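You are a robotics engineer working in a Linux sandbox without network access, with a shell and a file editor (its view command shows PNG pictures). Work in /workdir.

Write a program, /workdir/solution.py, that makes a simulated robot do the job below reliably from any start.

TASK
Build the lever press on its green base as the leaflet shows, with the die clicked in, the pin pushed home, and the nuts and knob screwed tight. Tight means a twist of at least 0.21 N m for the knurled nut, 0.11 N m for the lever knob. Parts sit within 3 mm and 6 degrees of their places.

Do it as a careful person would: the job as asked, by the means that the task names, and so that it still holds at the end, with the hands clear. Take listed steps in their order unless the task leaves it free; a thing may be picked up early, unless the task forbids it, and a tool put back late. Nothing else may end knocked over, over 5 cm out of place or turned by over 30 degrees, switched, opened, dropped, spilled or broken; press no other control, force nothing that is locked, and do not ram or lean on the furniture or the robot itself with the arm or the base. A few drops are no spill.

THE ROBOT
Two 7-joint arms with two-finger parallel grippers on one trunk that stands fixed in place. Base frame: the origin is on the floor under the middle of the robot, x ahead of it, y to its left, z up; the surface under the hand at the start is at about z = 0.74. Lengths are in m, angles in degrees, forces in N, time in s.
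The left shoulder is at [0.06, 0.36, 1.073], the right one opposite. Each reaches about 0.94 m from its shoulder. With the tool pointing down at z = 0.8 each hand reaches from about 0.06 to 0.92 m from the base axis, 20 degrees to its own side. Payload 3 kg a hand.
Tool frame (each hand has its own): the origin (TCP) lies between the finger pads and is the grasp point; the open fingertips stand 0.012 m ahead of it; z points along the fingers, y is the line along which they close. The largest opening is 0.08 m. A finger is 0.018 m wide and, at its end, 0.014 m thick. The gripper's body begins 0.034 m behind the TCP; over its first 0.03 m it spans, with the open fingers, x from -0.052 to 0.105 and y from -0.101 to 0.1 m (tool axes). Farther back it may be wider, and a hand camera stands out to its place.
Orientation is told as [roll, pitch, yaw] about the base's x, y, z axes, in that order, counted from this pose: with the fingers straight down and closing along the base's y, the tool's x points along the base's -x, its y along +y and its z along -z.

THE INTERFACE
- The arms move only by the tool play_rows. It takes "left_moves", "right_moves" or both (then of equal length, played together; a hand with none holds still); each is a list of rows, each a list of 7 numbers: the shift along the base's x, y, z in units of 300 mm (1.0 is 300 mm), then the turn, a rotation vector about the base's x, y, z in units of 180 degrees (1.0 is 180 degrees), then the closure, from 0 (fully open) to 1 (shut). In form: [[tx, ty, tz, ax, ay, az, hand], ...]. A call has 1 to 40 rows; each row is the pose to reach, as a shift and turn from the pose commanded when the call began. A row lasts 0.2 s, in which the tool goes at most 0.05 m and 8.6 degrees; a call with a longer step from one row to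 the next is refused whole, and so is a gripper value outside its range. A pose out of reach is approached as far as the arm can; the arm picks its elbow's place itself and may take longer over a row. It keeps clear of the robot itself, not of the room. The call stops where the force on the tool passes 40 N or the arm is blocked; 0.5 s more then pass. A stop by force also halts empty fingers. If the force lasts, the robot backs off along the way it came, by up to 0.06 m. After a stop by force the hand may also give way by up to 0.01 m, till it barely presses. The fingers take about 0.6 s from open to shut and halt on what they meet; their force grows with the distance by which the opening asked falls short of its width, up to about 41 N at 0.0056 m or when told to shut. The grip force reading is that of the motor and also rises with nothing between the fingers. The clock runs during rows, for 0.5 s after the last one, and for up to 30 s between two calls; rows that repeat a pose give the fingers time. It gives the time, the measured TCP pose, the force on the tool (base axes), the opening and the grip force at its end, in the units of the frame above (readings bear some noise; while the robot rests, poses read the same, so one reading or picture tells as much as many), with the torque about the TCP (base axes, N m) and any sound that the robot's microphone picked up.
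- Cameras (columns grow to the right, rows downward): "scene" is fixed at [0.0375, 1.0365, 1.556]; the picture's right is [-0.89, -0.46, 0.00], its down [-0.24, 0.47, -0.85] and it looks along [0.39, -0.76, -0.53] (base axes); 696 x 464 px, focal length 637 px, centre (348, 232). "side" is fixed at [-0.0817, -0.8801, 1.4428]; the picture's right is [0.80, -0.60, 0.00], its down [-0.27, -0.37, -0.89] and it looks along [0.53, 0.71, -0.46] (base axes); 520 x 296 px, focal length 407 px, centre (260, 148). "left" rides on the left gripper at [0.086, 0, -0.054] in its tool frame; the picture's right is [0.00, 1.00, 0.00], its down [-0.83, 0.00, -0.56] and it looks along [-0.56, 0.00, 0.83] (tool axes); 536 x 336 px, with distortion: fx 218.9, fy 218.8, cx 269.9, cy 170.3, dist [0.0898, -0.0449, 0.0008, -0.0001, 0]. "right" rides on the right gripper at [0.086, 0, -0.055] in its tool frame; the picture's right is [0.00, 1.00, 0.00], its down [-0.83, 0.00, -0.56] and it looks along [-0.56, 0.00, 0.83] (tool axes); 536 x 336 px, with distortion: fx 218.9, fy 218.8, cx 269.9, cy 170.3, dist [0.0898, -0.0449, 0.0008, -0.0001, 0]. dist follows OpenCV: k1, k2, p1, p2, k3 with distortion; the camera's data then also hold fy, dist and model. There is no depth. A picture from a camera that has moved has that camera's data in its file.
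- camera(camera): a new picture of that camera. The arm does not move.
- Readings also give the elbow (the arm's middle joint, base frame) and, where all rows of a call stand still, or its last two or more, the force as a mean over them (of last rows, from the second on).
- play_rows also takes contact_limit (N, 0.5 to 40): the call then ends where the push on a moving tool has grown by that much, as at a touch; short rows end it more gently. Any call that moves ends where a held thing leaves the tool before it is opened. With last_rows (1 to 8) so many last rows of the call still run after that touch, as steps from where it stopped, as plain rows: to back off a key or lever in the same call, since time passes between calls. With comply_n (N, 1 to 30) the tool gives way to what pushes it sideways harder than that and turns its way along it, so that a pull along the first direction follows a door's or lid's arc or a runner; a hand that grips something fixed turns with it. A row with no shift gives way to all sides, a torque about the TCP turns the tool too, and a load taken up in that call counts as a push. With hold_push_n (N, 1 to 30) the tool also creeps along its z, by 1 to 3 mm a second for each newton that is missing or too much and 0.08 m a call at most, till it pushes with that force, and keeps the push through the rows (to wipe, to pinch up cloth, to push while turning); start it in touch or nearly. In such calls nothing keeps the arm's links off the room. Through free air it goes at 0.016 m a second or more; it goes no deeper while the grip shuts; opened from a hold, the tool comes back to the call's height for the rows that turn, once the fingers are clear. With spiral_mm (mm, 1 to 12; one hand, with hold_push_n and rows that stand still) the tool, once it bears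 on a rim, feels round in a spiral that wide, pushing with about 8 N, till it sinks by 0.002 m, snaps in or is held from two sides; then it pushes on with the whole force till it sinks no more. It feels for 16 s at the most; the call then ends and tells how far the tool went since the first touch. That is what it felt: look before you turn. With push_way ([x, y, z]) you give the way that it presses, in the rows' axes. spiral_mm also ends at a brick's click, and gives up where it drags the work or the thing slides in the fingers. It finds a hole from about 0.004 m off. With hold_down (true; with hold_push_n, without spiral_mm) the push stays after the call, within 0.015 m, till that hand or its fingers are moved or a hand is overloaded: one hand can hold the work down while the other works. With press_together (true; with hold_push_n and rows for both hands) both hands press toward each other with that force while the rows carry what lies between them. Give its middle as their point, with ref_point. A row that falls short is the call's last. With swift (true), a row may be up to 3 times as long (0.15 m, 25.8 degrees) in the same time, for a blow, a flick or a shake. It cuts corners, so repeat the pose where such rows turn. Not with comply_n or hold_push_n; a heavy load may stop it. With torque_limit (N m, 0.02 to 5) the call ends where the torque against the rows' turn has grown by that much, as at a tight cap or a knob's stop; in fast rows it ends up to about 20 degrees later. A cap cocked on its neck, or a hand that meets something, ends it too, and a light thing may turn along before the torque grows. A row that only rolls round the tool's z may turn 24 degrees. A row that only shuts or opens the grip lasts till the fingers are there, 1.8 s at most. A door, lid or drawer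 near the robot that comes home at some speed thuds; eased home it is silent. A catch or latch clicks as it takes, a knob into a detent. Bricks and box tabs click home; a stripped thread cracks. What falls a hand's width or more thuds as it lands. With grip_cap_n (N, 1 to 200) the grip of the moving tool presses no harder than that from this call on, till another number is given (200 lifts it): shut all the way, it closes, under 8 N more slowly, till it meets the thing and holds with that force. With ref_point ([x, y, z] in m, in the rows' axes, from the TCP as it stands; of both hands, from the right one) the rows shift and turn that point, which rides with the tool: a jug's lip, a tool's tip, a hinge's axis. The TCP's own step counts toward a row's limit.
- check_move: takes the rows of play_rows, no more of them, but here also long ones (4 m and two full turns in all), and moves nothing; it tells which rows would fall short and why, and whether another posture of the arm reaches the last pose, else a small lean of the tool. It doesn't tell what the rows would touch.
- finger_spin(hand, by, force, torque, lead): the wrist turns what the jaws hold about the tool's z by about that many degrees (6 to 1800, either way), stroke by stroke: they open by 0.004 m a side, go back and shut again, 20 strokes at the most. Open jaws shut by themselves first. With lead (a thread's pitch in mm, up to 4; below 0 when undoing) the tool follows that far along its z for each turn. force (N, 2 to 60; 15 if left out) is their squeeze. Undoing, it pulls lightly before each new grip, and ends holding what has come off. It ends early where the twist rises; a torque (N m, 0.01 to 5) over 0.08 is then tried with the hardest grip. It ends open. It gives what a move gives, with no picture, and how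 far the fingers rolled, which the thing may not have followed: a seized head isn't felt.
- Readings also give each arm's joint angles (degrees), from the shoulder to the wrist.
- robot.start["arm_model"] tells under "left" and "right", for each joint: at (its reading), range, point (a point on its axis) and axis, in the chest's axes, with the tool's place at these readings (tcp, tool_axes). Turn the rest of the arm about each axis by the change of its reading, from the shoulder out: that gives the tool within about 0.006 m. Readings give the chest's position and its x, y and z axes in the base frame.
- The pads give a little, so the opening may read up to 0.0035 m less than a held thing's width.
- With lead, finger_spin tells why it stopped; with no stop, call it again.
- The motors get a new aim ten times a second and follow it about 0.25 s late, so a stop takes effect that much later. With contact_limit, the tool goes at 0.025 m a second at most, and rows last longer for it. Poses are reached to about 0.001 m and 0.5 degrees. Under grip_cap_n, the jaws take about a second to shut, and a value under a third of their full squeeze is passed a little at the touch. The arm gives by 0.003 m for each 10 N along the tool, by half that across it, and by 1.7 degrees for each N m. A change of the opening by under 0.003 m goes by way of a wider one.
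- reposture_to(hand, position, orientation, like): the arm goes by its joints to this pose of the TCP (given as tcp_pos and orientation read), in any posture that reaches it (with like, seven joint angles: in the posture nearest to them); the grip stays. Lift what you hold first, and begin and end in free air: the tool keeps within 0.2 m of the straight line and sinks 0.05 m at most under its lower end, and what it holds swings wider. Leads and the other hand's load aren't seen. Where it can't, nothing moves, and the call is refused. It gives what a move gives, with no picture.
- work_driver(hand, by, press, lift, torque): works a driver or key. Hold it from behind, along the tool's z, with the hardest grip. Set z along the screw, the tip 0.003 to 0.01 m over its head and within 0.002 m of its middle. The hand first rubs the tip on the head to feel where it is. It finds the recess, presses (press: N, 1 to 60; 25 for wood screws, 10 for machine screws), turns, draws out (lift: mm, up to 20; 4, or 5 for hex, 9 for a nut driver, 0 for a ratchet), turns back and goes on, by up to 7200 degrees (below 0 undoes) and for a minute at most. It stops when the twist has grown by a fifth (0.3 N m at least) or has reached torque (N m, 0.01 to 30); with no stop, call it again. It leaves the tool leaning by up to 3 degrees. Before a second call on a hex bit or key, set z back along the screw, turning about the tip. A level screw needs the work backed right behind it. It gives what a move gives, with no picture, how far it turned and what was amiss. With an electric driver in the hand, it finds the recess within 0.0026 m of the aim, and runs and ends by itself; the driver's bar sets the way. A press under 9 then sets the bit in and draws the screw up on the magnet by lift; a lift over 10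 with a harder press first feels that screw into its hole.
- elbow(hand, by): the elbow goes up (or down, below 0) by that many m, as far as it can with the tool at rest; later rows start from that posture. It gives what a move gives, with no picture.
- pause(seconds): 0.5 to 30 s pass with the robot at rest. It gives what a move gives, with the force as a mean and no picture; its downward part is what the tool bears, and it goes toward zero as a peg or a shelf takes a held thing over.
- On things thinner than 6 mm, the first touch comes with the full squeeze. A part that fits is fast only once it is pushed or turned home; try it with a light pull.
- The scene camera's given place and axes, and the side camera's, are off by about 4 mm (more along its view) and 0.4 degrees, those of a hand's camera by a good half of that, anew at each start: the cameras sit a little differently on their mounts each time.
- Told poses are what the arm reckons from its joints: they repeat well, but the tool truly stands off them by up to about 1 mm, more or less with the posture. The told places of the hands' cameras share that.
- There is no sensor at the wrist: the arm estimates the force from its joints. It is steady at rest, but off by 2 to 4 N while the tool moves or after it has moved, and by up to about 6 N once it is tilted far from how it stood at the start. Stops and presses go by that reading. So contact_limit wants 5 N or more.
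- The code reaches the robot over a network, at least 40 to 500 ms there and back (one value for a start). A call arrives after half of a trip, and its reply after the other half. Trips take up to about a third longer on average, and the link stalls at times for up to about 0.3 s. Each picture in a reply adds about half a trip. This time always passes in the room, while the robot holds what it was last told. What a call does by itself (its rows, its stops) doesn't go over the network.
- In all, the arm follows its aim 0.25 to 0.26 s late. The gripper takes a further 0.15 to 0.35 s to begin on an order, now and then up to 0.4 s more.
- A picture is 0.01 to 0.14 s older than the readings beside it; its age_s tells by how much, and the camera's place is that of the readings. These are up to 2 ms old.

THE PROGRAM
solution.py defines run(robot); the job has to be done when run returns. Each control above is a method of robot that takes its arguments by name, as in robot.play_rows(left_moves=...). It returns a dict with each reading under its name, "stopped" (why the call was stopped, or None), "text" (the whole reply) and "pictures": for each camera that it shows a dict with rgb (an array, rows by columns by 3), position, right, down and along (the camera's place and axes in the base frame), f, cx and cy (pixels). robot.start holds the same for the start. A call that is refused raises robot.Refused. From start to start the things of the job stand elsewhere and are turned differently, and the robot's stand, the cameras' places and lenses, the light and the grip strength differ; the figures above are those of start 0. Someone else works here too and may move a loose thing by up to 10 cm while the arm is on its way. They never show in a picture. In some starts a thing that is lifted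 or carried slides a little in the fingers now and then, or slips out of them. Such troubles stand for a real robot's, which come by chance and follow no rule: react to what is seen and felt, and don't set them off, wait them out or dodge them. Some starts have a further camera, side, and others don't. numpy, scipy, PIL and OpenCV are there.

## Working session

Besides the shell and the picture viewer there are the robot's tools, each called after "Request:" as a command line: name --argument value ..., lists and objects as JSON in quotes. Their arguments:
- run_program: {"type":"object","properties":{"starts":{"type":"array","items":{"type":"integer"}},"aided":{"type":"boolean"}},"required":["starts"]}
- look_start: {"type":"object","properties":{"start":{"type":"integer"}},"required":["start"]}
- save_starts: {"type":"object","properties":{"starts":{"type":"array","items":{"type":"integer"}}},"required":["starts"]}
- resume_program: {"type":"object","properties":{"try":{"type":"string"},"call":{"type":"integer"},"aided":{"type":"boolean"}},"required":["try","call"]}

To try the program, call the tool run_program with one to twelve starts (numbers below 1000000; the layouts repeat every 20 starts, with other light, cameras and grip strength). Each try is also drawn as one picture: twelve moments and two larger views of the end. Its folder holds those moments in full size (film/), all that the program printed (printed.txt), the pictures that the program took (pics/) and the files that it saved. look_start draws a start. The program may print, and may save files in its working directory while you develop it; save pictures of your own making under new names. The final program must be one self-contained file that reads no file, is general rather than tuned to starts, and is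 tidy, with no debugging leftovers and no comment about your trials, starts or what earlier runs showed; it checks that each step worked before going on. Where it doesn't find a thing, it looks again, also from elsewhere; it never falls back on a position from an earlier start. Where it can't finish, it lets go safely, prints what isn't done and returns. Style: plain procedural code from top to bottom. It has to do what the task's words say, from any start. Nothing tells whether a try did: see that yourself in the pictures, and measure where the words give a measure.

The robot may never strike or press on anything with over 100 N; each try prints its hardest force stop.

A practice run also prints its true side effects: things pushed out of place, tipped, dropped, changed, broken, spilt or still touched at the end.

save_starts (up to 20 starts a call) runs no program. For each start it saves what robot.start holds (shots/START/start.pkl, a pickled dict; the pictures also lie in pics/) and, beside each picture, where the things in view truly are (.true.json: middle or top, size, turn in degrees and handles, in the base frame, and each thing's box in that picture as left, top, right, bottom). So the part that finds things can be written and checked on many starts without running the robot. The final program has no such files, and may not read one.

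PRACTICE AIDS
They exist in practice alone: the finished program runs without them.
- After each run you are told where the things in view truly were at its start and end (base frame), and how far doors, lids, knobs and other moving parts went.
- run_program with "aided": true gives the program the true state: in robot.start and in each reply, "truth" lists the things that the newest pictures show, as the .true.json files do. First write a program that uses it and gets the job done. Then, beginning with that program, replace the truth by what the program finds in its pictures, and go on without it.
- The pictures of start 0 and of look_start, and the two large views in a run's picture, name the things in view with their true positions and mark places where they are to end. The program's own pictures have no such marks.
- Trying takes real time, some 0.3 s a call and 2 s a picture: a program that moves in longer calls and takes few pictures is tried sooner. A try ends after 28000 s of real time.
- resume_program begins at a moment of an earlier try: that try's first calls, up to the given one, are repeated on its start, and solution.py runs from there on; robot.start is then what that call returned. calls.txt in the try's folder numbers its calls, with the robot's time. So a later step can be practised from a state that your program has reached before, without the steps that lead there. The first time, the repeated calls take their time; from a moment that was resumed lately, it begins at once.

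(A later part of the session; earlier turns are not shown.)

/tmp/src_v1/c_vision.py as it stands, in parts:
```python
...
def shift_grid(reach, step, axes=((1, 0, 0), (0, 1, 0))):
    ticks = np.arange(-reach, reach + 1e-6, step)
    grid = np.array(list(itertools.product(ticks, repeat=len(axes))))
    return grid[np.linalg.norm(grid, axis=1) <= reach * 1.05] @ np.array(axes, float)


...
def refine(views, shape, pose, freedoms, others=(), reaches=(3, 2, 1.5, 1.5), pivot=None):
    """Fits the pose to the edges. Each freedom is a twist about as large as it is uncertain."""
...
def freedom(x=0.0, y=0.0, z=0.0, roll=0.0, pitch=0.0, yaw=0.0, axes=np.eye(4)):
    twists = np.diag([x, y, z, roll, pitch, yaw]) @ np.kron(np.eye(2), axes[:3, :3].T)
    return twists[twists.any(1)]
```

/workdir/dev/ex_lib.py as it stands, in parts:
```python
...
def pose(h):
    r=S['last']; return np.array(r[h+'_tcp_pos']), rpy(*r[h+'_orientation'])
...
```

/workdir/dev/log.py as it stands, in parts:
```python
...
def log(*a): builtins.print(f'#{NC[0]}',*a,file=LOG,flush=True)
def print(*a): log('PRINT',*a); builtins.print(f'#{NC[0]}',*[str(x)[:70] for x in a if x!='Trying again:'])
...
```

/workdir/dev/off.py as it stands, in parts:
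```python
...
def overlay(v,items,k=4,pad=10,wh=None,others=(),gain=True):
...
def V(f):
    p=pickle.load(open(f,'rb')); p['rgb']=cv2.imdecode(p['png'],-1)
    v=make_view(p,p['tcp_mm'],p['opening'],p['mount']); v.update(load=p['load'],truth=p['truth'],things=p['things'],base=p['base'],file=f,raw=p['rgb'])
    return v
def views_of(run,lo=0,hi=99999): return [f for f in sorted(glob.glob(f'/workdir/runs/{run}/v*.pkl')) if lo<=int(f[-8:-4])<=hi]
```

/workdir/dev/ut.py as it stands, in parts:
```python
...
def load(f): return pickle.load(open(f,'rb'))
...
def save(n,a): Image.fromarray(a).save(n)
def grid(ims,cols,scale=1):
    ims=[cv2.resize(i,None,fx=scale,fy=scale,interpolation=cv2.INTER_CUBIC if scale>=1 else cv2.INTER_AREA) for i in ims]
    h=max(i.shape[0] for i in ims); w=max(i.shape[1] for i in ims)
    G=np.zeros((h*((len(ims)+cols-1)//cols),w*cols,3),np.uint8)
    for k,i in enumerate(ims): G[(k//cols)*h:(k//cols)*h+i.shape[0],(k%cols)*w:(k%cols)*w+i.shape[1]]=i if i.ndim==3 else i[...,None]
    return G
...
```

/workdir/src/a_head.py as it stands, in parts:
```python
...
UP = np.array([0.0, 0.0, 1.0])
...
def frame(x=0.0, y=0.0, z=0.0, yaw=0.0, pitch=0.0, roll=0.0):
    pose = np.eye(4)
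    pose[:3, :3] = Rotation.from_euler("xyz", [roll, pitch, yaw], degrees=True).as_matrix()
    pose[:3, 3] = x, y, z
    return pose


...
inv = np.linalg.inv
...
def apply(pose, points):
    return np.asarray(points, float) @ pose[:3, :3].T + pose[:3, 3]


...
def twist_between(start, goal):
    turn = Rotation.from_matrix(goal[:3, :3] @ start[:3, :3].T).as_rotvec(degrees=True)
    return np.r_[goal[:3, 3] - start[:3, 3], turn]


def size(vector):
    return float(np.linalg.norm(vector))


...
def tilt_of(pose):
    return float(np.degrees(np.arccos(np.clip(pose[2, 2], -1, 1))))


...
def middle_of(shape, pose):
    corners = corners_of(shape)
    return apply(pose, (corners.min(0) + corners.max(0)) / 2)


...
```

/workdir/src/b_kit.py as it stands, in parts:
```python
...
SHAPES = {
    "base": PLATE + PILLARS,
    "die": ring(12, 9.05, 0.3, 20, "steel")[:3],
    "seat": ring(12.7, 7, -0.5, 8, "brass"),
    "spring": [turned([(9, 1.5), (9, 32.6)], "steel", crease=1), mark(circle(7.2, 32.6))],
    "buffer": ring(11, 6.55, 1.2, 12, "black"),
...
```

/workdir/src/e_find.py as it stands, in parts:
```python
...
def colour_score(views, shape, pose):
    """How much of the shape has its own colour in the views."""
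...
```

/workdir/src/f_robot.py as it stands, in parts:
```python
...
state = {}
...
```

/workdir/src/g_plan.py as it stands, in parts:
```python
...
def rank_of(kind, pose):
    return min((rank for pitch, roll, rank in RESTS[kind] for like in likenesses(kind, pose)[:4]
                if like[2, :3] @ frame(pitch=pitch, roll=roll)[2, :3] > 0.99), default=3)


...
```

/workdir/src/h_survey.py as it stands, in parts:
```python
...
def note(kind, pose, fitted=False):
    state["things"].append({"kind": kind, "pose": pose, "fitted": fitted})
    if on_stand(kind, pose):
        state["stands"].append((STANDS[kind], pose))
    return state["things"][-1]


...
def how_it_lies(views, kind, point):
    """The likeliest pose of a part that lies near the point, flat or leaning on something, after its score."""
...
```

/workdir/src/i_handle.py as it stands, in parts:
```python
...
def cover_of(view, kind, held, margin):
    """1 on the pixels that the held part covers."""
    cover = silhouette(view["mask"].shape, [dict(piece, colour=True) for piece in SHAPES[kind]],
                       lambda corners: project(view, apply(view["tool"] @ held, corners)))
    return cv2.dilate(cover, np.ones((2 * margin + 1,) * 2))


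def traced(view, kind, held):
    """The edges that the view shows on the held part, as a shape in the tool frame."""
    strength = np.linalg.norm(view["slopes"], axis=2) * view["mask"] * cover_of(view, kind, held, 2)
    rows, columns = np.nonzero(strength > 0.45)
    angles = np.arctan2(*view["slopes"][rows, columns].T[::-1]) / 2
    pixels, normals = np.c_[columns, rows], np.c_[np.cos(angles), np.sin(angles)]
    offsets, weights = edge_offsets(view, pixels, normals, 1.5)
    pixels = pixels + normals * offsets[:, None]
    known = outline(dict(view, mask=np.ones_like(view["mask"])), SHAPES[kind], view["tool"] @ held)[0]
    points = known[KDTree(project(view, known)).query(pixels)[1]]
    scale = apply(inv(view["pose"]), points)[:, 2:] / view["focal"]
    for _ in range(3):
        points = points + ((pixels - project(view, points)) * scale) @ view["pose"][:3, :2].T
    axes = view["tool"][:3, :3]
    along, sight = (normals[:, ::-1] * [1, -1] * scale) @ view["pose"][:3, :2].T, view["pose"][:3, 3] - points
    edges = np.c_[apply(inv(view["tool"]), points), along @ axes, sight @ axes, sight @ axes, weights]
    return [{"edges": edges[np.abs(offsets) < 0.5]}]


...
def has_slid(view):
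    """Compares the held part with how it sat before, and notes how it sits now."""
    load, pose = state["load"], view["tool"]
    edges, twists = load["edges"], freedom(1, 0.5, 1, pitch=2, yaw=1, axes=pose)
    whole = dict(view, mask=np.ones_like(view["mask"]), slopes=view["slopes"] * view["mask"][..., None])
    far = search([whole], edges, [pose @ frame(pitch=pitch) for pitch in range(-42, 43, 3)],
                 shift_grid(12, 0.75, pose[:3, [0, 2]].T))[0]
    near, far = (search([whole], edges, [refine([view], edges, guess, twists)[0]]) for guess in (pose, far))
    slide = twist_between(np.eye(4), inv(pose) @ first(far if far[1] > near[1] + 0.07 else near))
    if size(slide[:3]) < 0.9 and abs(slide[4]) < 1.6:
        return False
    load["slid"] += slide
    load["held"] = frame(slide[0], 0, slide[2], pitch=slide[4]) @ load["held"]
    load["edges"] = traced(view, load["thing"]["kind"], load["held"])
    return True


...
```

```bash
cd /workdir && cat > /tmp/t1.py <<'EOF'
exec(open('/workdir/dev/off.py').read())
_s=search; S=[]
def search(*a,**k):
    r=_s(*a,**k); S.append(r); return r
rows=[]
for run in sys.argv[1:]:
  for f in views_of(run):
    p=pickle.load(open(f,'rb'))
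    if 'edges' not in p['load']: continue
    v=V(f); state['load']=dict(v['load'],slid=np.zeros(6))
    t=time.time(); r=has_slid(v); k=v['load']['thing']['kind']
    near,far=S[-3],S[-1]
    a,b=(twist_between(np.eye(4),inv(v['tool'])@x[0])[[0,2,4]] for x in (near,far))
    if r or k=='buffer' or near[1]<0.45 or np.abs(a).max()>0.6: print(run,f[-8:-4],k,r,'near %.2f'%near[1],a,'far %.2f'%far[1],b,len(v['load']['edges'][0]['edges']),'%.1fs'%(time.time()-t))
EOF
(python /tmp/t1.py 018_start22 018_start27 018_start29 018_start31 > /tmp/o1 2>&1 &) ; python /tmp/t1.py 018_start32 018_start36 018_start38 018_start39 > /tmp/o2 2>&1; sleep 5; cat /tmp/o1 /tmp/o2
```

```text
018_start22 0247 buffer False near 0.49 [-0.22  0.14  0.02] far 0.49 [-0.54  0.37 -0.24] 520 0.3s
018_start22 0249 buffer False near 0.49 [-0.13  0.08  0.08] far 0.49 [-0.13  0.08  0.08] 520 0.3s
018_start22 0273 buffer False near 0.33 [-0.18  0.09  0.16] far 0.34 [-0.89  0.63 -0.38] 666 0.4s
018_start22 0275 buffer False near 0.32 [-0.22  0.13  0.16] far 0.37 [-9.24 -0.9  41.4 ] 666 0.4s
018_start22 0279 buffer True near 0.40 [-0.04  0.07  0.2 ] far 0.50 [-2.76  3.72 42.7 ] 448 0.3s
018_start27 0224 buffer False near 0.29 [-0.14  0.09 -0.18] far 0.29 [-7.43 10.12 42.36] 797 0.5s
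018_start27 0226 buffer False near 0.31 [-0.12  0.08 -0.26] far 0.32 [-12.04   1.24  34.03] 797 0.5s
018_start27 0247 buffer False near 0.34 [-0.12  0.08 -0.11] far 0.35 [-11.29   0.93  36.09] 641 0.4s
018_start27 0249 buffer False near 0.35 [-0.12  0.07 -0.06] far 0.42 [-10.32   0.32  36.28] 641 0.4s
018_start29 0133 seat False near 0.44 [ 0.02 -0.03  0.11] far 0.44 [ 0.02 -0.03  0.11] 623 0.4s
018_start29 0135 seat False near 0.41 [ 0.17 -0.13  0.2 ] far 0.41 [ 0.17 -0.13  0.2 ] 623 0.4s
018_start29 0179 spring False near 0.44 [-0.05  0.03 -0.04] far 0.44 [-0.05  0.03 -0.04] 1098 0.7s
018_start29 0202 bar True near 0.40 [-0.63  1.59 -0.69] far 0.53 [0.03 2.35 0.17] 2408 1.6s
018_start29 0271 buffer False near 0.52 [ 0.01 -0.02 -0.14] far 0.52 [ 0.01 -0.02 -0.14] 507 0.3s
018_start29 0273 buffer False near 0.53 [-0.08  0.05 -0.23] far 0.53 [-0.08  0.05 -0.23] 507 0.3s
018_start29 0293 buffer False near 0.58 [-0.07  0.05 -0.01] far 0.58 [-0.07  0.05 -0.01] 508 0.3s
018_start29 0295 buffer False near 0.60 [-0.12  0.09 -0.05] far 0.60 [-0.12  0.09 -0.05] 508 0.3s
018_start31 0221 buffer False near 0.64 [-0.21  0.16  0.09] far 0.64 [-0.21  0.16  0.09] 419 0.2s
018_start31 0223 buffer False near 0.63 [-0.06  0.02  0.03] far 0.63 [-0.06  0.02  0.03] 419 0.2s
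018_start31 0245 buffer False near 0.60 [-0.22  0.16 -0.14] far 0.62 [-2.16  1.52 -1.45] 403 0.2s
018_start31 0247 buffer False near 0.59 [-0.3   0.23 -0.34] far 0.60 [-2.16  1.53 -1.36] 403 0.2s
018_start31 0572 pin False near 0.76 [-0.43  0.2  -0.69] far 0.76 [-0.43  0.2  -0.69] 442 0.3s
018_start31 0592 pin False near 0.65 [-0.64 -0.57 -0.86] far 0.65 [-1.51 -0.09 -2.27] 386 0.2s
018_start31 0632 pin False near 0.72 [-0.27 -0.61 -0.41] far 0.72 [-0.11 -0.73 -0.25] 442 0.3s
018_start31 0674 knob False near 0.54 [ 0.07 -0.13  0.74] far 0.54 [ 0.07 -0.13  0.74] 1202 0.7s
018_start32 0250 buffer False near 0.63 [-0.06  0.04  0.05] far 0.63 [-0.06  0.04  0.05] 428 0.3s
018_start32 0252 buffer False near 0.64 [-0.06  0.02 -0.13] far 0.64 [-0.06  0.02 -0.13] 428 0.2s
018_start32 0273 buffer False near 0.67 [-0.14  0.08  0.02] far 0.67 [-0.14  0.08  0.02] 472 0.3s
018_start32 0275 buffer False near 0.65 [-0.01  0.01  0.04] far 0.65 [-0.01  0.01  0.04] 472 0.3s
018_start32 0579 pin False near 0.67 [ 0.24 -0.03 -1.04] far 0.65 [-2.1   2.07 -2.37] 236 0.1s
018_start32 0621 knob False near 0.56 [-0.51  0.61 -0.53] far 0.56 [-0.51  0.61 -0.53] 1006 0.6s
018_start32 0623 knob True near 0.57 [-0.71  0.77 -0.18] far 0.57 [-0.71  0.77 -0.18] 1006 0.6s
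018_start36 0235 buffer False near 0.48 [-0.23  0.14 -0.11] far 0.48 [-1.46  0.96 -0.87] 442 0.3s
018_start36 0237 buffer False near 0.49 [-0.18  0.09 -0.16] far 0.49 [-1.51  0.98 -0.8 ] 442 0.3s
018_start36 0258 buffer False near 0.69 [-0.28  0.2   0.01] far 0.69 [-0.28  0.2   0.01] 437 0.3s
018_start36 0260 buffer False near 0.66 [-0.26  0.19  0.  ] far 0.66 [-0.26  0.19  0.  ] 437 0.3s
018_start38 0243 bar True near 0.48 [-0.63  2.06 -0.55] far 0.56 [-0.08  2.51 -0.1 ] 2118 1.5s
018_start39 0220 buffer False near 0.56 [-0.08  0.05  0.09] far 0.57 [-0.6   0.42 -0.2 ] 486 0.3s
018_start39 0222 buffer False near 0.55 [-0.12  0.09 -0.02] far 0.55 [-0.12  0.09 -0.02] 486 0.3s
018_start39 0242 buffer False near 0.55 [-0.08  0.07  0.02] far 0.56 [-0.58  0.43 -0.25] 478 0.3s
018_start39 0244 buffer False near 0.56 [-0.02  0.02  0.07] far 0.56 [-0.02  0.02  0.07] 478 0.3s
```

```bash
cd /workdir && cat > /tmp/t2.py <<'EOF'
exec(open('/workdir/dev/off.py').read())
_s=search; S=[]
def search(*a,**k):
    r=_s(*a,**k); S.append(r); return r
ims=[]
for run,n in (('018_start22',275),('018_start27',249),('018_start27',224),('018_start31',247)):
    v=V(f'runs/{run}/v{n:04d}.pkl'); state['load']=dict(v['load'],slid=np.zeros(6)); L=v['load']
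    has_slid(v); near,far=S[-3],S[-1]
    print([round(colour_score([v],SHAPES['buffer'],x[0]@L['held']),2) for x in (near,far)])
    w=dict(v,mask=np.ones_like(v['mask']))
    c=v['tool'][:3,3][None]
    ims+=[overlay(w,[(c,None)],wh=(90,80))]+[overlay(w,[(L['edges'],x[0])],wh=(90,80)) for x in (near,far)]
save('v/t.png',grid(ims,3)) if True else 0
EOF
grep -n "def save\|def grid" -A3 dev/ut.py; python /tmp/t2.py
```

```text
24:def save(n,a): Image.fromarray(a).save(n)
25:def grid(ims,cols,scale=1):
26-    ims=[cv2.resize(i,None,fx=scale,fy=scale,interpolation=cv2.INTER_CUBIC if scale>=1 else cv2.INTER_AREA) for i in ims]
27-    h=max(i.shape[0] for i in ims); w=max(i.shape[1] for i in ims)
28-    G=np.zeros((h*((len(ims)+cols-1)//cols),w*cols,3),np.uint8)
[np.float32(0.92), np.float32(0.7)]
[np.float32(0.81), np.float32(0.7)]
[np.float32(0.94), np.float32(0.89)]
[np.float32(0.95), np.float32(0.96)]
```

View /workdir/v/t.png

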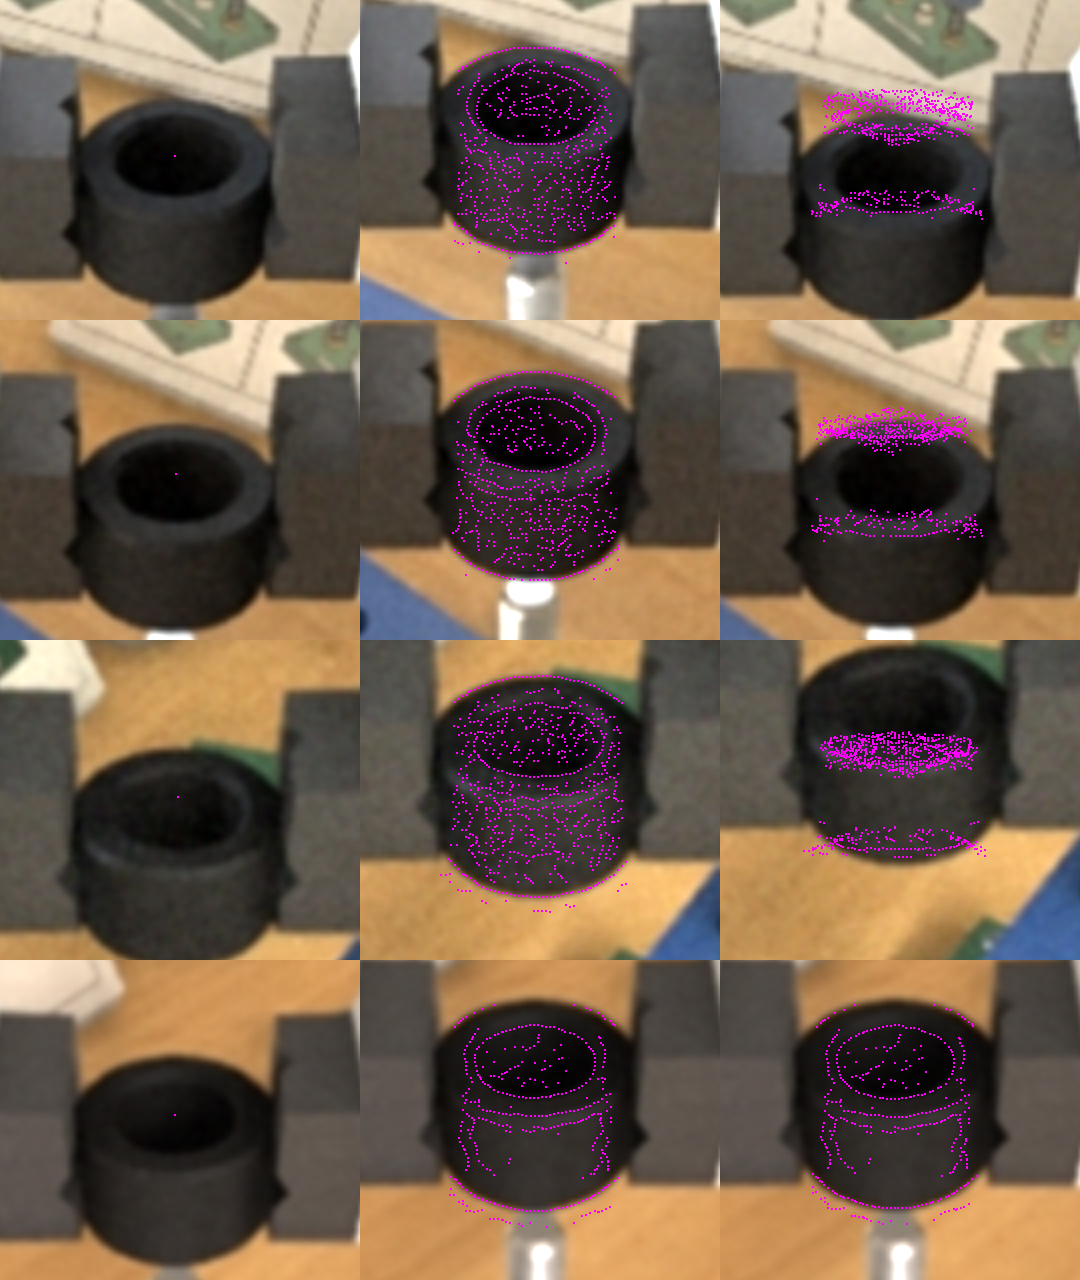

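```bash
cd /workdir && python - <<'EOF'
p='/workdir/src/i_handle.py'; s=open(p).read()
s=s.replace('''    strength = np.linalg.norm(view["slopes"], axis=2) * view["mask"] * cover_of(view, kind, held, 2)
    rows, columns = np.nonzero(strength > 0.45)
    angles = np.arctan2(*view["slopes"][rows, columns].T[::-1]) / 2
''','''    slopes = cv2.GaussianBlur(view["slopes"], (0, 0), 1.0)
    rows, columns = np.nonzero(np.linalg.norm(slopes, axis=2) * view["mask"] * cover_of(view, kind, held, 2) > 0.45)
    angles = np.arctan2(*slopes[rows, columns].T[::-1]) / 2
''')
a=s.index('''    edges, twists = load["edges"], freedom'''); b=s.index("    if size(slide[:3]) < 0.9")
s=s[:a]+'''    edges, fits = load["edges"], []
    whole = dict(view, mask=np.ones_like(view["mask"]), slopes=view["slopes"] * view["mask"][..., None])
    sinking = np.vstack([freedom(z=1), freedom(y=0.5, yaw=1, axes=pose)])
    for doubt, pitches, shifts, twists in (
            (0, [0], shift_grid(14, 0.4, [UP]), sinking),
            (0.04, range(-36, 37, 3), shift_grid(12, 0.75, pose[:3, [0, 2]].T), freedom(1, 0.5, 1, 0, 2, 1, pose))):
        now = search([whole], edges, [pose @ frame(pitch=pitch) for pitch in pitches], shifts)[0]
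        now, score = search([whole], edges, [refine([view], edges, now, twists)[0]])
        slide = twist_between(np.eye(4), inv(pose) @ now)
        fits.append((score - doubt - size(slide) / 200, slide))
    slide = max(fits, key=first)[1]
'''+s[b:]
open(p,'w').write(s)
EOF
cat > /tmp/t1.py <<'EOF'
exec(open('/workdir/dev/off.py').read())
_s=search; S=[]
def search(*a,**k):
    r=_s(*a,**k); S.append(r); return r
for run in sys.argv[1:]:
  prev=None; ref=None
  for f in views_of(run):
    p=pickle.load(open(f,'rb'))
    if 'edges' not in p['load']: prev=f; ref=None; continue
    v=V(f); k=v['load']['thing']['kind']
    if ref is None: ref=traced(V(prev),k,v['load']['held']); h0=v['load']['held']; continue
    out=[]
    for fake in (frame(),frame(z=3),frame(x=2,z=1),frame(pitch=7,z=1)):
        e=ref[0]['edges'].copy(); F=inv(fake); e[:,:3]=apply(F,e[:,:3]); e[:,3:6]=e[:,3:6]@F[:3,:3].T
        state['load']=dict(v['load'],slid=np.zeros(6),edges=[{'edges':e}],held=h0)
        r=has_slid(v); out.append('%s %.2f %.2f'%(state['load']['slid'][[0,2,4]].round(1) if r else '-',S[-4][1],S[-1][1]))
    print(run[-2:],f[-8:-4],k,len(e),' | '.join(out))
EOF
(python /tmp/t1.py 018_start22 018_start27 018_start29  018_start38 > /tmp/o1 2>&1 &) ; python /tmp/t1.py 018_start32 018_start31 > /tmp/o2 2>&1; sleep 5; cat /tmp/o1 /tmp/o2 | sed 's/  */ /g'
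```

```text
22 0089 die 487 - 0.65 0.65 | [-0. 3. -0.] 0.65 0.65 | [-0. 2.5 -0. ] 0.64 0.65 | [0. 1. 7.] 0.47 0.65
22 0136 seat 475 - 0.68 0.68 | [-0. 3. 0.] 0.68 0.68 | [-0. 2.7 0. ] 0.66 0.68 | [-0. 1. 6.9] 0.50 0.68
22 0158 seat 501 - 0.66 0.66 | [ 0. 3.1 -0. ] 0.66 0.66 | [ 0. 2.7 -0. ] 0.65 0.66 | [-0.1 1.2 7. ] 0.47 0.66
22 0180 spring 830 - 0.80 0.80 | [ 0. 2.9 -0. ] 0.80 0.80 | [2. 1. 0.] 0.71 0.80 | [0.1 0.9 7. ] 0.58 0.80
22 0204 spring 829 - 0.81 0.81 | [-0. 3. 0.] 0.81 0.81 | [ 2. 1. -0.1] 0.77 0.81 | [0.1 1. 6.9] 0.57 0.81
22 0227 bar 1348 - 0.78 0.77 | [0. 3. 0.] 0.78 0.77 | [ 2. 1. -0.] 0.41 0.77 | [0. 1. 7.] 0.44 0.77
22 0249 buffer 288 - 0.67 0.67 | [-0. 3. -0.] 0.67 0.68 | [-0. 2.3 -0. ] 0.67 0.67 | [-0.2 1.1 7. ] 0.48 0.67
22 0275 buffer 228 - 0.68 0.70 | [ 0. 3. -0.] 0.68 0.69 | [ 0. 2.4 -0. ] 0.71 0.69 | [-1.3 1.9 6.3] 0.61 0.70
22 0279 buffer 228 - 0.63 0.63 | [-0.5 3.4 -0. ] 0.58 0.63 | [ 1.3 1.5 -0. ] 0.63 0.63 | [-0.3 1.2 7.1] 0.49 0.63
27 0089 die 456 - 0.63 0.63 | [0. 3. 0.] 0.63 0.63 | [0. 2.3 0. ] 0.63 0.63 | [0.2 0.9 7. ] 0.48 0.63
27 0112 seat 497 - 0.59 0.59 | [-0. 3.1 0. ] 0.59 0.59 | [-0. 2.5 -0. ] 0.56 0.59 | [-0.1 1.1 6.9] 0.43 0.59
27 0135 seat 408 - 0.66 0.66 | [0. 3. 0.] 0.66 0.66 | [0. 2.5 0. ] 0.67 0.66 | [-1.3 2. 5.9] 0.52 0.67
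27 0158 spring 846 - 0.82 0.82 | [ 0. 3. -0.] 0.82 0.82 | [2. 1. 0.1] 0.72 0.82 | [0.1 1. 7.1] 0.60 0.82
27 0181 spring 813 - 0.71 0.71 | [-0. 3. 0.] 0.71 0.71 | [ 2.1 0.9 -0.2] 0.67 0.71 | [0.3 0.8 6.8] 0.53 0.71
27 0204 bar 1286 - 0.77 0.77 | [ 0. 3. -0.] 0.77 0.77 | [ 2. 1. -0.] 0.41 0.77 | [-0. 1. 7.] 0.49 0.77
27 0226 buffer 259 - 0.62 0.63 | [-0. 3. 0.] 0.62 0.63 | [-0. 2.3 -0. ] 0.63 0.63 | [-0.7 1.5 6.3] 0.43 0.63
27 0249 buffer 276 - 0.69 0.69 | [-0. 3. 0.] 0.69 0.69 | [-0. 2.3 0. ] 0.70 0.69 | [-0.4 1.3 6.6] 0.59 0.69
29 0089 die 590 - 0.68 0.68 | [-0. 3. 0.] 0.68 0.68 | [-0. 2.5 -0. ] 0.66 0.68 | [-0. 1. 7.] 0.54 0.68
29 0113 seat 496 - 0.52 0.51 | [-0. 3. 0.] 0.52 0.52 | [-0. 2.6 0. ] 0.50 0.52 | [0.2 0.9 7. ] 0.39 0.52
29 0135 seat 583 - 0.42 0.42 | [-0. 3. -0.] 0.42 0.42 | [-0. 2.4 -0. ] 0.42 0.42 | [-1.2 1.9 6.2] 0.28 0.42
29 0158 spring 838 - 0.76 0.76 | [-0. 3. -0.] 0.76 0.76 | [ 2.1 1. -0.1] 0.67 0.76 | [0.2 0.9 6.9] 0.51 0.76
29 0181 spring 830 - 0.57 0.57 | [-0. 3. -0.] 0.57 0.57 | [-0. 2.3 0. ] 0.55 0.57 | [0.2 0.9 6.9] 0.45 0.57
29 0206 bar 1957 [0. 2.4 0. ] 0.63 0.63 | [0. 5.4 0. ] 0.63 0.63 | [2. 3.4 0.1] 0.45 0.63 | [0. 3.4 7.1] 0.39 0.63
29 0225 bar 1368 - 0.79 0.79 | [0. 3. 0.] 0.78 0.79 | [ 2. 1. -0.] 0.55 0.79 | [-0. 1. 7.] 0.46 0.79
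29 0273 buffer 304 - 0.71 0.71 | [0. 3. 0.] 0.71 0.71 | [0. 2.5 0. ] 0.70 0.71 | [-0.2 1.2 6.7] 0.55 0.71
29 0295 buffer 351 - 0.72 0.72 | [-0. 3. 0.] 0.72 0.73 | [-0. 2.4 0. ] 0.72 0.73 | [-0.3 1.2 6.8] 0.50 0.72
29 0317 punch 628 - 0.62 0.62 | [-0. 3. 0.] 0.62 0.62 | [-0. 2.1 -0. ] 0.61 0.62 | - 0.54 0.61
38 0089 die 515 - 0.63 0.63 | [0. 3. 0.] 0.63 0.63 | [0. 2.5 0. ] 0.62 0.63 | [0.1 0.9 7. ] 0.47 0.63
38 0155 seat 522 - 0.58 0.58 | [-0. 3. -0.] 0.58 0.58 | [-0. 2.7 -0. ] 0.55 0.58 | [0.1 0.9 7.1] 0.42 0.58
38 0177 seat 507 - 0.62 0.62 | [-0. 3.3 -0. ] 0.62 0.62 | [-0. 2.9 -0. ] 0.60 0.62 | [0.5 0.9 7.2] 0.41 0.62
38 0199 spring 835 - 0.79 0.79 | [-0. 3. -0.] 0.79 0.79 | [2. 1. 0.1] 0.72 0.79 | [0.1 1. 7. ] 0.59 0.79
38 0222 spring 858 - 0.70 0.70 | [0. 3. 0.] 0.70 0.70 | [0. 2.4 0. ] 0.67 0.70 | [0.4 0.8 6.8] 0.54 0.70
32 0089 die 473 - 0.65 0.65 | [0. 3. 0.] 0.65 0.65 | [0. 2.4 0. ] 0.65 0.65 | [0. 1. 7.] 0.47 0.65
32 0112 seat 530 - 0.68 0.68 | [-0. 3. -0.] 0.68 0.68 | [-0. 2.5 0. ] 0.68 0.68 | [0.5 0.6 7.3] 0.53 0.68
32 0134 seat 487 - 0.59 0.59 | [ 0. 3. -0.] 0.59 0.59 | [ 0. 2.4 -0. ] 0.57 0.59 | [0.1 0.9 7. ] 0.45 0.59
32 0156 spring 872 - 0.76 0.76 | [-0. 3. -0.] 0.76 0.76 | [ 2.1 0.9 -0. ] 0.70 0.76 | [0.2 0.9 6.9] 0.60 0.76
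32 0193 spring 841 - 0.77 0.77 | [ 0. 3. -0.] 0.77 0.77 | [ 2.1 1. -0. ] 0.72 0.77 | [0.2 0.9 6.9] 0.55 0.77
32 0230 bar 1301 - 0.79 0.79 | [-0. 3. -0.] 0.79 0.79 | [ 2. 1. -0.] 0.42 0.79 | [-0. 1. 7.] 0.51 0.79
32 0252 buffer 363 - 0.68 0.68 | [-0. 3. -0.] 0.68 0.68 | [-0. 2.3 -0. ] 0.67 0.68 | [-0.3 1.2 6.7] 0.53 0.68
32 0275 buffer 366 - 0.71 0.71 | [ 0. 3. -0.] 0.71 0.71 | [0. 2.3 0. ] 0.71 0.71 | [-0.2 1.1 6.9] 0.49 0.71
32 0299 punch 506 - 0.62 0.62 | [-0. 3. 0.] 0.62 0.62 | [-0. 1.9 0. ] 0.61 0.62 | - 0.54 0.61
32 0340 bridge 2586 - 0.74 0.74 | [-0. 3. 0.] 0.74 0.74 | [1.9 1.1 0.1] 0.53 0.74 | [-0.1 1.1 7.1] 0.48 0.74
32 0362 washer 252 - 0.67 0.67 | [-0. 3. -0.] 0.67 0.66 | [-0. 2.4 0. ] 0.66 0.66 | [0.4 0.7 7.2] 0.40 0.67
32 0384 washer 213 - 0.76 0.77 | [-0. 3. 0.] 0.76 0.77 | [-0. 2.4 0. ] 0.77 0.77 | [-0.3 1.2 6.6] 0.52 0.77
32 0406 nut 349 - 0.84 0.84 | [0. 3. 0.] 0.84 0.84 | [0. 2.5 0. ] 0.83 0.84 | [0.2 0.9 7. ] 0.57 0.84
32 0482 nut 341 - 0.75 0.75 | [-0. 3. 0.] 0.75 0.75 | [-0. 2.4 0. ] 0.73 0.75 | [-0. 1. 7.] 0.51 0.75
32 0560 lever 913 - 0.81 0.81 | [-0. 2.9 -0. ] 0.81 0.81 | [2.2 0.8 0.2] 0.47 0.81 | [0.2 0.8 7.2] 0.47 0.81
32 0598 pin 410 - 0.71 0.71 | [0. 3. 0.] 0.71 0.71 | [0. 2.3 0. ] 0.68 0.71 | [0. 1. 6.8] 0.60 0.71
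32 0623 knob 901 - 0.59 0.59 | [-0. 3.3 0. ] 0.59 0.59 | [-0. 2.7 0. ] 0.58 0.59 | [-0. 1.3 -0. ] 0.56 0.60
32 0627 knob 901 - 0.67 0.67 | [-0. 3. -0.] 0.67 0.67 | [-0. 2. -0.] 0.64 0.67 | [-0. 1. -0.] 0.62 0.67
32 0645 knob 919 - 0.61 0.61 | [-0. 3. 0.] 0.61 0.61 | [-0. 2.6 0. ] 0.59 0.61 | [-0. 1.3 -0. ] 0.56 0.61
31 0089 die 402 - 0.70 0.70 | [-0. 3. 0.] 0.70 0.70 | [-0. 2.5 -0. ] 0.70 0.70 | [0.1 1. 7. ] 0.55 0.70
31 0113 seat 461 - 0.70 0.70 | [-0. 3. -0.] 0.70 0.70 | [-0. 2.6 -0. ] 0.68 0.70 | [0. 1. 7.] 0.55 0.70
31 0135 seat 469 - 0.62 0.62 | [-0. 3.1 0. ] 0.62 0.62 | [-0. 2.6 -0. ] 0.61 0.62 | [0.1 1. 7.3] 0.43 0.62
31 0157 spring 720 - 0.76 0.76 | [0. 3. 0.] 0.76 0.76 | [ 2.4 0.7 -0. ] 0.70 0.76 | [0.5 0.6 6.9] 0.53 0.76
31 0179 spring 772 - 0.78 0.78 | [-0. 3. -0.] 0.78 0.78 | [-0. 2.2 -0. ] 0.75 0.78 | [-0.1 1.1 7. ] 0.57 0.79
31 0201 bar 1249 - 0.78 0.78 | [0. 3. 0.] 0.78 0.78 | [2. 1. 0.] 0.51 0.78 | [0. 1. 7.] 0.52 0.78
31 0223 buffer 310 - 0.71 0.71 | [-0. 3. 0.] 0.71 0.71 | [-0. 2.3 0. ] 0.71 0.71 | [-0.3 1.2 6.9] 0.57 0.71
31 0247 buffer 299 - 0.65 0.68 | [-0. 3. 0.] 0.65 0.67 | [-0. 2.5 0. ] 0.67 0.68 | [-2.2 2.5 5.6] 0.60 0.68
31 0269 punch 462 - 0.62 0.66 | [ 0. 3. -0.] 0.62 0.66 | [ 0. 2. -0.] 0.63 0.66 | - 0.59 0.66
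31 0307 bridge 2235 - 0.75 0.75 | [0. 3. 0.] 0.75 0.75 | [1.9 1.1 0.1] 0.60 0.75 | [-0. 1.1 7. ] 0.47 0.75
31 0329 washer 244 - 0.65 0.65 | [-0. 3.3 -0. ] 0.65 0.65 | [-0. 2.8 -0. ] 0.65 0.66 | [-1.3 2.2 6.1] 0.42 0.66
31 0351 washer 259 - 0.57 0.58 | [ 0. 3. -0.] 0.57 0.58 | [ 0. 2.5 -0. ] 0.59 0.58 | [-1.3 1.9 6.7] 0.33 0.58
31 0372 nut 336 - 0.85 0.85 | [0. 3. 0.] 0.85 0.85 | [0. 2.5 0. ] 0.85 0.85 | [-0.4 1.2 6.6] 0.65 0.85
31 0454 nut 374 - 0.71 0.71 | [ 0. 3. -0.] 0.71 0.71 | [ 0. 2.5 -0. ] 0.71 0.71 | [-1.1 1.7 6.5] 0.46 0.71
31 0549 lever 1082 - 0.79 0.79 | [-0. 3. 0.] 0.79 0.79 | [ 2. 1. -0.] 0.63 0.79 | [0. 1. 6.9] 0.66 0.79
31 0650 pin 387 - 0.75 0.75 | [ 0. 3. -0.] 0.75 0.74 | [ 0. 2.3 -0. ] 0.71 0.75 | [-0.1 1.1 6.6] 0.64 0.74
31 0674 knob 1041 - 0.57 0.57 | [ 0. 2.9 -0. ] 0.58 0.57 | [ 0. 1.8 -0. ] 0.55 0.57 | [0. 1.2 0. ] 0.55 0.57
```

```bash
cd /workdir && cat > dev/lies.py <<'EOF'
exec(open('/workdir/dev/off.py').read())
import re
for run in sys.argv[2:]:
    ims=[]
    for l in open(f'runs/{run}/log.txt'):
        m=re.match(r'#\d+ VIEWS (\w+) (\d+) (\d+) \[(.*)\]',l)
        if not m: continue
        k,lo,hi,p=m[1],int(m[2])+1,int(m[3]),np.array(m[4].split(),float)
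        if sys.argv[1]!='all' and k not in sys.argv[1].split(','): continue
        views=[V(f) for f in views_of(run,lo,hi)]
        B=views[0]['base']; state.update(base=B,bench=B[2,3],things=[],stands=[]); note('base',B,True)
        T=sorted([t for v in views for t in v['truth'] if t['name'].endswith(k)],key=lambda t:size(np.array(t['centre'][:2])*1000-p[:2]))[:1]
        t=time.time(); sc,pose=how_it_lies(views,k,p+(6,-5,0))
        if pose is None: print(run,k,None); continue
        print(run[-2:],k,'%.2f'%sc,'tilt',round(tilt_of(pose)),'rank',rank_of(k,pose),[((np.array(x['centre'])*1000-middle_of(SHAPES[k],pose)).round(1),x['tilt']) for x in T],'%ds'%(time.time()-t),flush=True)
        ims+=[overlay(v,[(SHAPES[k],pose)],k=2,wh=(110,90)) for v in views[1:3]]
    save(f'v/lies{run[-2:]}.png',grid(ims,6))
EOF
(python dev/lies.py all 019_start53 > /tmp/o1 2>&1 &) ; timeout 570 python dev/lies.py all 019_start55 > /tmp/o2 2>&1; cat /tmp/o1 /tmp/o2 | sed 's/  */ /g'
```

```text
53 lever 0.75 tilt 90 rank 2 [(array([ 0.4, -0.3, 0.9]), 90)] 37s
53 washer 0.13 tilt 90 rank 1 [(array([ 60.3, 63.8, -22.2]), 0)] 3s
019_start53 knob None
53 washer 0.81 tilt 0 rank 0 [(array([-0.5, -0.8, 0.1]), 0)] 5s
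53 bridge 0.70 tilt 90 rank 1 [(array([-0.9, -0.7, 0.3]), 90)] 58s
53 pin 0.71 tilt 0 rank 0 [(array([-0.4, -0.7, 0.3]), 90)] 7s
53 nut 0.72 tilt 180 rank 2 [(array([-60.3, -33.8, 5.2]), 90)] 6s
53 buffer 0.78 tilt 90 rank 1 [(array([-0.1, -0.1, -0.3]), 90)] 5s
53 seat 0.82 tilt 0 rank 0 [(array([-1.1, -0.1, 0.5]), 0)] 5s
53 nut 0.72 tilt 180 rank 2 [(array([-0.7, -0.5, 0.3]), 180)] 6s
53 seat 0.82 tilt 0 rank 0 [(array([-1.2, -0. , 0.5]), 0)] 5s
53 punch 0.12 tilt 90 rank 1 [(array([ -5.5, -38.3, 0.6]), 90)] 6s
53 bar 0.95 tilt 0 rank 0 [(array([-0.3, -0.7, -0.2]), 0)] 19s
53 buffer 0.84 tilt 0 rank 0 [(array([-1. , -0.2, 0.1]), 180)] 5s
53 die 0.84 tilt 90 rank 1 [(array([ 0.1, -0.9, 0.3]), 90)] 5s
019_start55 knob None
55 washer 0.76 tilt 37 rank 3 [(array([0.2, 0.8, 1.1]), 36)] 5s
55 nut 0.82 tilt 0 rank 0 [(array([0.1, 0.1, 1.3]), 0)] 6s
55 washer 0.86 tilt 0 rank 0 [(array([0.6, 1. , 0.3]), 180)] 5s
55 pin 0.76 tilt 0 rank 0 [(array([-0.5, 1. , 0.6]), 90)] 7s
55 bar 0.84 tilt 0 rank 0 [(array([-0.2, 0.6, 0.4]), 180)] 22s
55 spring 0.73 tilt 0 rank 0 [(array([-0.2, 1. , 0.9]), 0)] 5s
55 bridge 0.81 tilt 0 rank 0 [(array([-0.2, 0.8, 0.8]), 0)] 59s
55 punch 0.13 tilt 52 rank 3 [(array([ 16.7, -61.6, -2.7]), 90)] 7s
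55 buffer 0.88 tilt 0 rank 0 [(array([ 0. , 0.3, -0.1]), 180)] 5s
55 lever 0.59 tilt 12 rank 3 [(array([-0. , 0.4, 0.4]), 13)] 38s
55 buffer 0.80 tilt 90 rank 1 [(array([-0.6, 0.3, -0.1]), 90)] 5s
55 seat 0.82 tilt 0 rank 0 [(array([ 0.1, -0.1, 0.4]), 0)] 5s
55 die 0.75 tilt 90 rank 1 [(array([0.2, 0.4, 0.1]), 90)] 5s
```

```bash
cd /workdir && tail -1 /tmp/o1; ls shots | tr '\n' ' '; ls shots/0/pics; python - <<'EOF'
import json,glob
T={}
for f in glob.glob('/workdir/shots/5/pics/*.true.json'):
    d=json.load(open(f)); d=d if isinstance(d,list) else d.get('things',d)
    for t in d: T[(t['name'],tuple(t['centre']))]=t
for k,t in T.items(): print({a:b for a,b in t.items() if a not in('box','handles')})
EOF
ls runs/018_start*/s00*_die.pkl
```

```text
53 spring 0.57 tilt 90 rank 1 [(array([-0.3, -0.5,  0.6]), 90)] 5s
0 1 10 11 12 13 14 15 16 17 18 19 2 3 4 5 6 7 8 9 000_left.json
000_left.png
000_left.true.json
000_right.json
000_right.png
000_right.true.json
000_scene.json
000_scene.png
000_scene.true.json
000_side.json
000_side.png
000_side.true.json
{'name': 'spring seat', 'centre': [0.467, -0.054, 0.744], 'size': [0.026, 0.025, 0.008], 'yaw': 70.0, 'tilt': 0, 'foot_top_z': [0.74, 0.748]}
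{'name': 'return spring', 'centre': [0.516, 0.152, 0.757], 'size': [0.018, 0.018, 0.034], 'yaw': 86.0, 'tilt': 0, 'foot_top_z': [0.74, 0.774]}
{'name': 'rubber buffer', 'centre': [0.566, -0.08, 0.746], 'size': [0.022, 0.021, 0.012], 'yaw': 145.0, 'tilt': 0, 'foot_top_z': [0.74, 0.752]}
{'name': 'thick washer', 'centre': [0.44, -0.124, 0.76], 'size': [0.022, 0.021, 0.005], 'yaw': -86.0, 'tilt': 0, 'foot_top_z': [0.758, 0.763]}
{'name': 'spring seat', 'centre': [0.481, 0.267, 0.744], 'size': [0.026, 0.025, 0.008], 'yaw': 128.0, 'tilt': 0, 'foot_top_z': [0.74, 0.748]}
{'name': 'return spring', 'centre': [0.413, 0.171, 0.757], 'size': [0.018, 0.018, 0.034], 'yaw': -87.0, 'tilt': 0, 'foot_top_z': [0.74, 0.774]}
{'name': 'rubber buffer', 'centre': [0.665, 0.215, 0.746], 'size': [0.022, 0.021, 0.012], 'yaw': -109.0, 'tilt': 0, 'foot_top_z': [0.74, 0.752]}
{'name': 'thick washer', 'centre': [0.443, -0.174, 0.76], 'size': [0.022, 0.021, 0.005], 'yaw': -86.0, 'tilt': 0, 'foot_top_z': [0.758, 0.763]}
{'name': 'slide bar', 'centre': [0.632, 0.291, 0.747], 'size': [0.132, 0.032, 0.014], 'yaw': 159.0, 'tilt': 0, 'foot_top_z': [0.74, 0.754]}
{'name': 'punch', 'centre': [0.612, 0.173, 0.78], 'size': [0.014, 0.014, 0.068], 'yaw': -93.0, 'tilt': 0, 'foot_top_z': [0.746, 0.814]}
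{'name': 'press bridge', 'centre': [0.604, -0.249, 0.765], 'size': [0.132, 0.062, 0.049], 'yaw': 179.0, 'tilt': 0, 'foot_top_z': [0.74, 0.789]}
{'name': 'press lever', 'centre': [0.753, -0.184, 0.75], 'size': [0.028, 0.162, 0.02], 'yaw': -11.0, 'tilt': 0, 'foot_top_z': [0.74, 0.76]}
{'name': 'pivot pin', 'centre': [0.464, 0.019, 0.747], 'size': [0.014, 0.016, 0.053], 'yaw': -84.0, 'tilt': 90, 'foot_top_z': [0.74, 0.754]}
{'name': 'nest die', 'centre': [0.752, 0.2, 0.75], 'size': [0.024, 0.024, 0.02], 'yaw': 24.0, 'tilt': 0, 'foot_top_z': [0.74, 0.76]}
{'name': 'knurled nut', 'centre': [0.703, 0.11, 0.748], 'size': [0.028, 0.027, 0.016], 'yaw': 95.0, 'tilt': 0, 'foot_top_z': [0.74, 0.756]}
{'name': 'knurled nut', 'centre': [0.761, 0.043, 0.748], 'size': [0.028, 0.027, 0.016], 'yaw': -21.0, 'tilt': 0, 'foot_top_z': [0.74, 0.756]}
runs/018_start22/s0075_die.pkl
runs/018_start27/s0075_die.pkl
runs/018_start29/s0075_die.pkl
runs/018_start31/s0075_die.pkl
runs/018_start32/s0075_die.pkl
runs/018_start34/s0075_die.pkl
runs/018_start36/s0075_die.pkl
runs/018_start38/s0075_die.pkl
runs/018_start39/s0075_die.pkl
```

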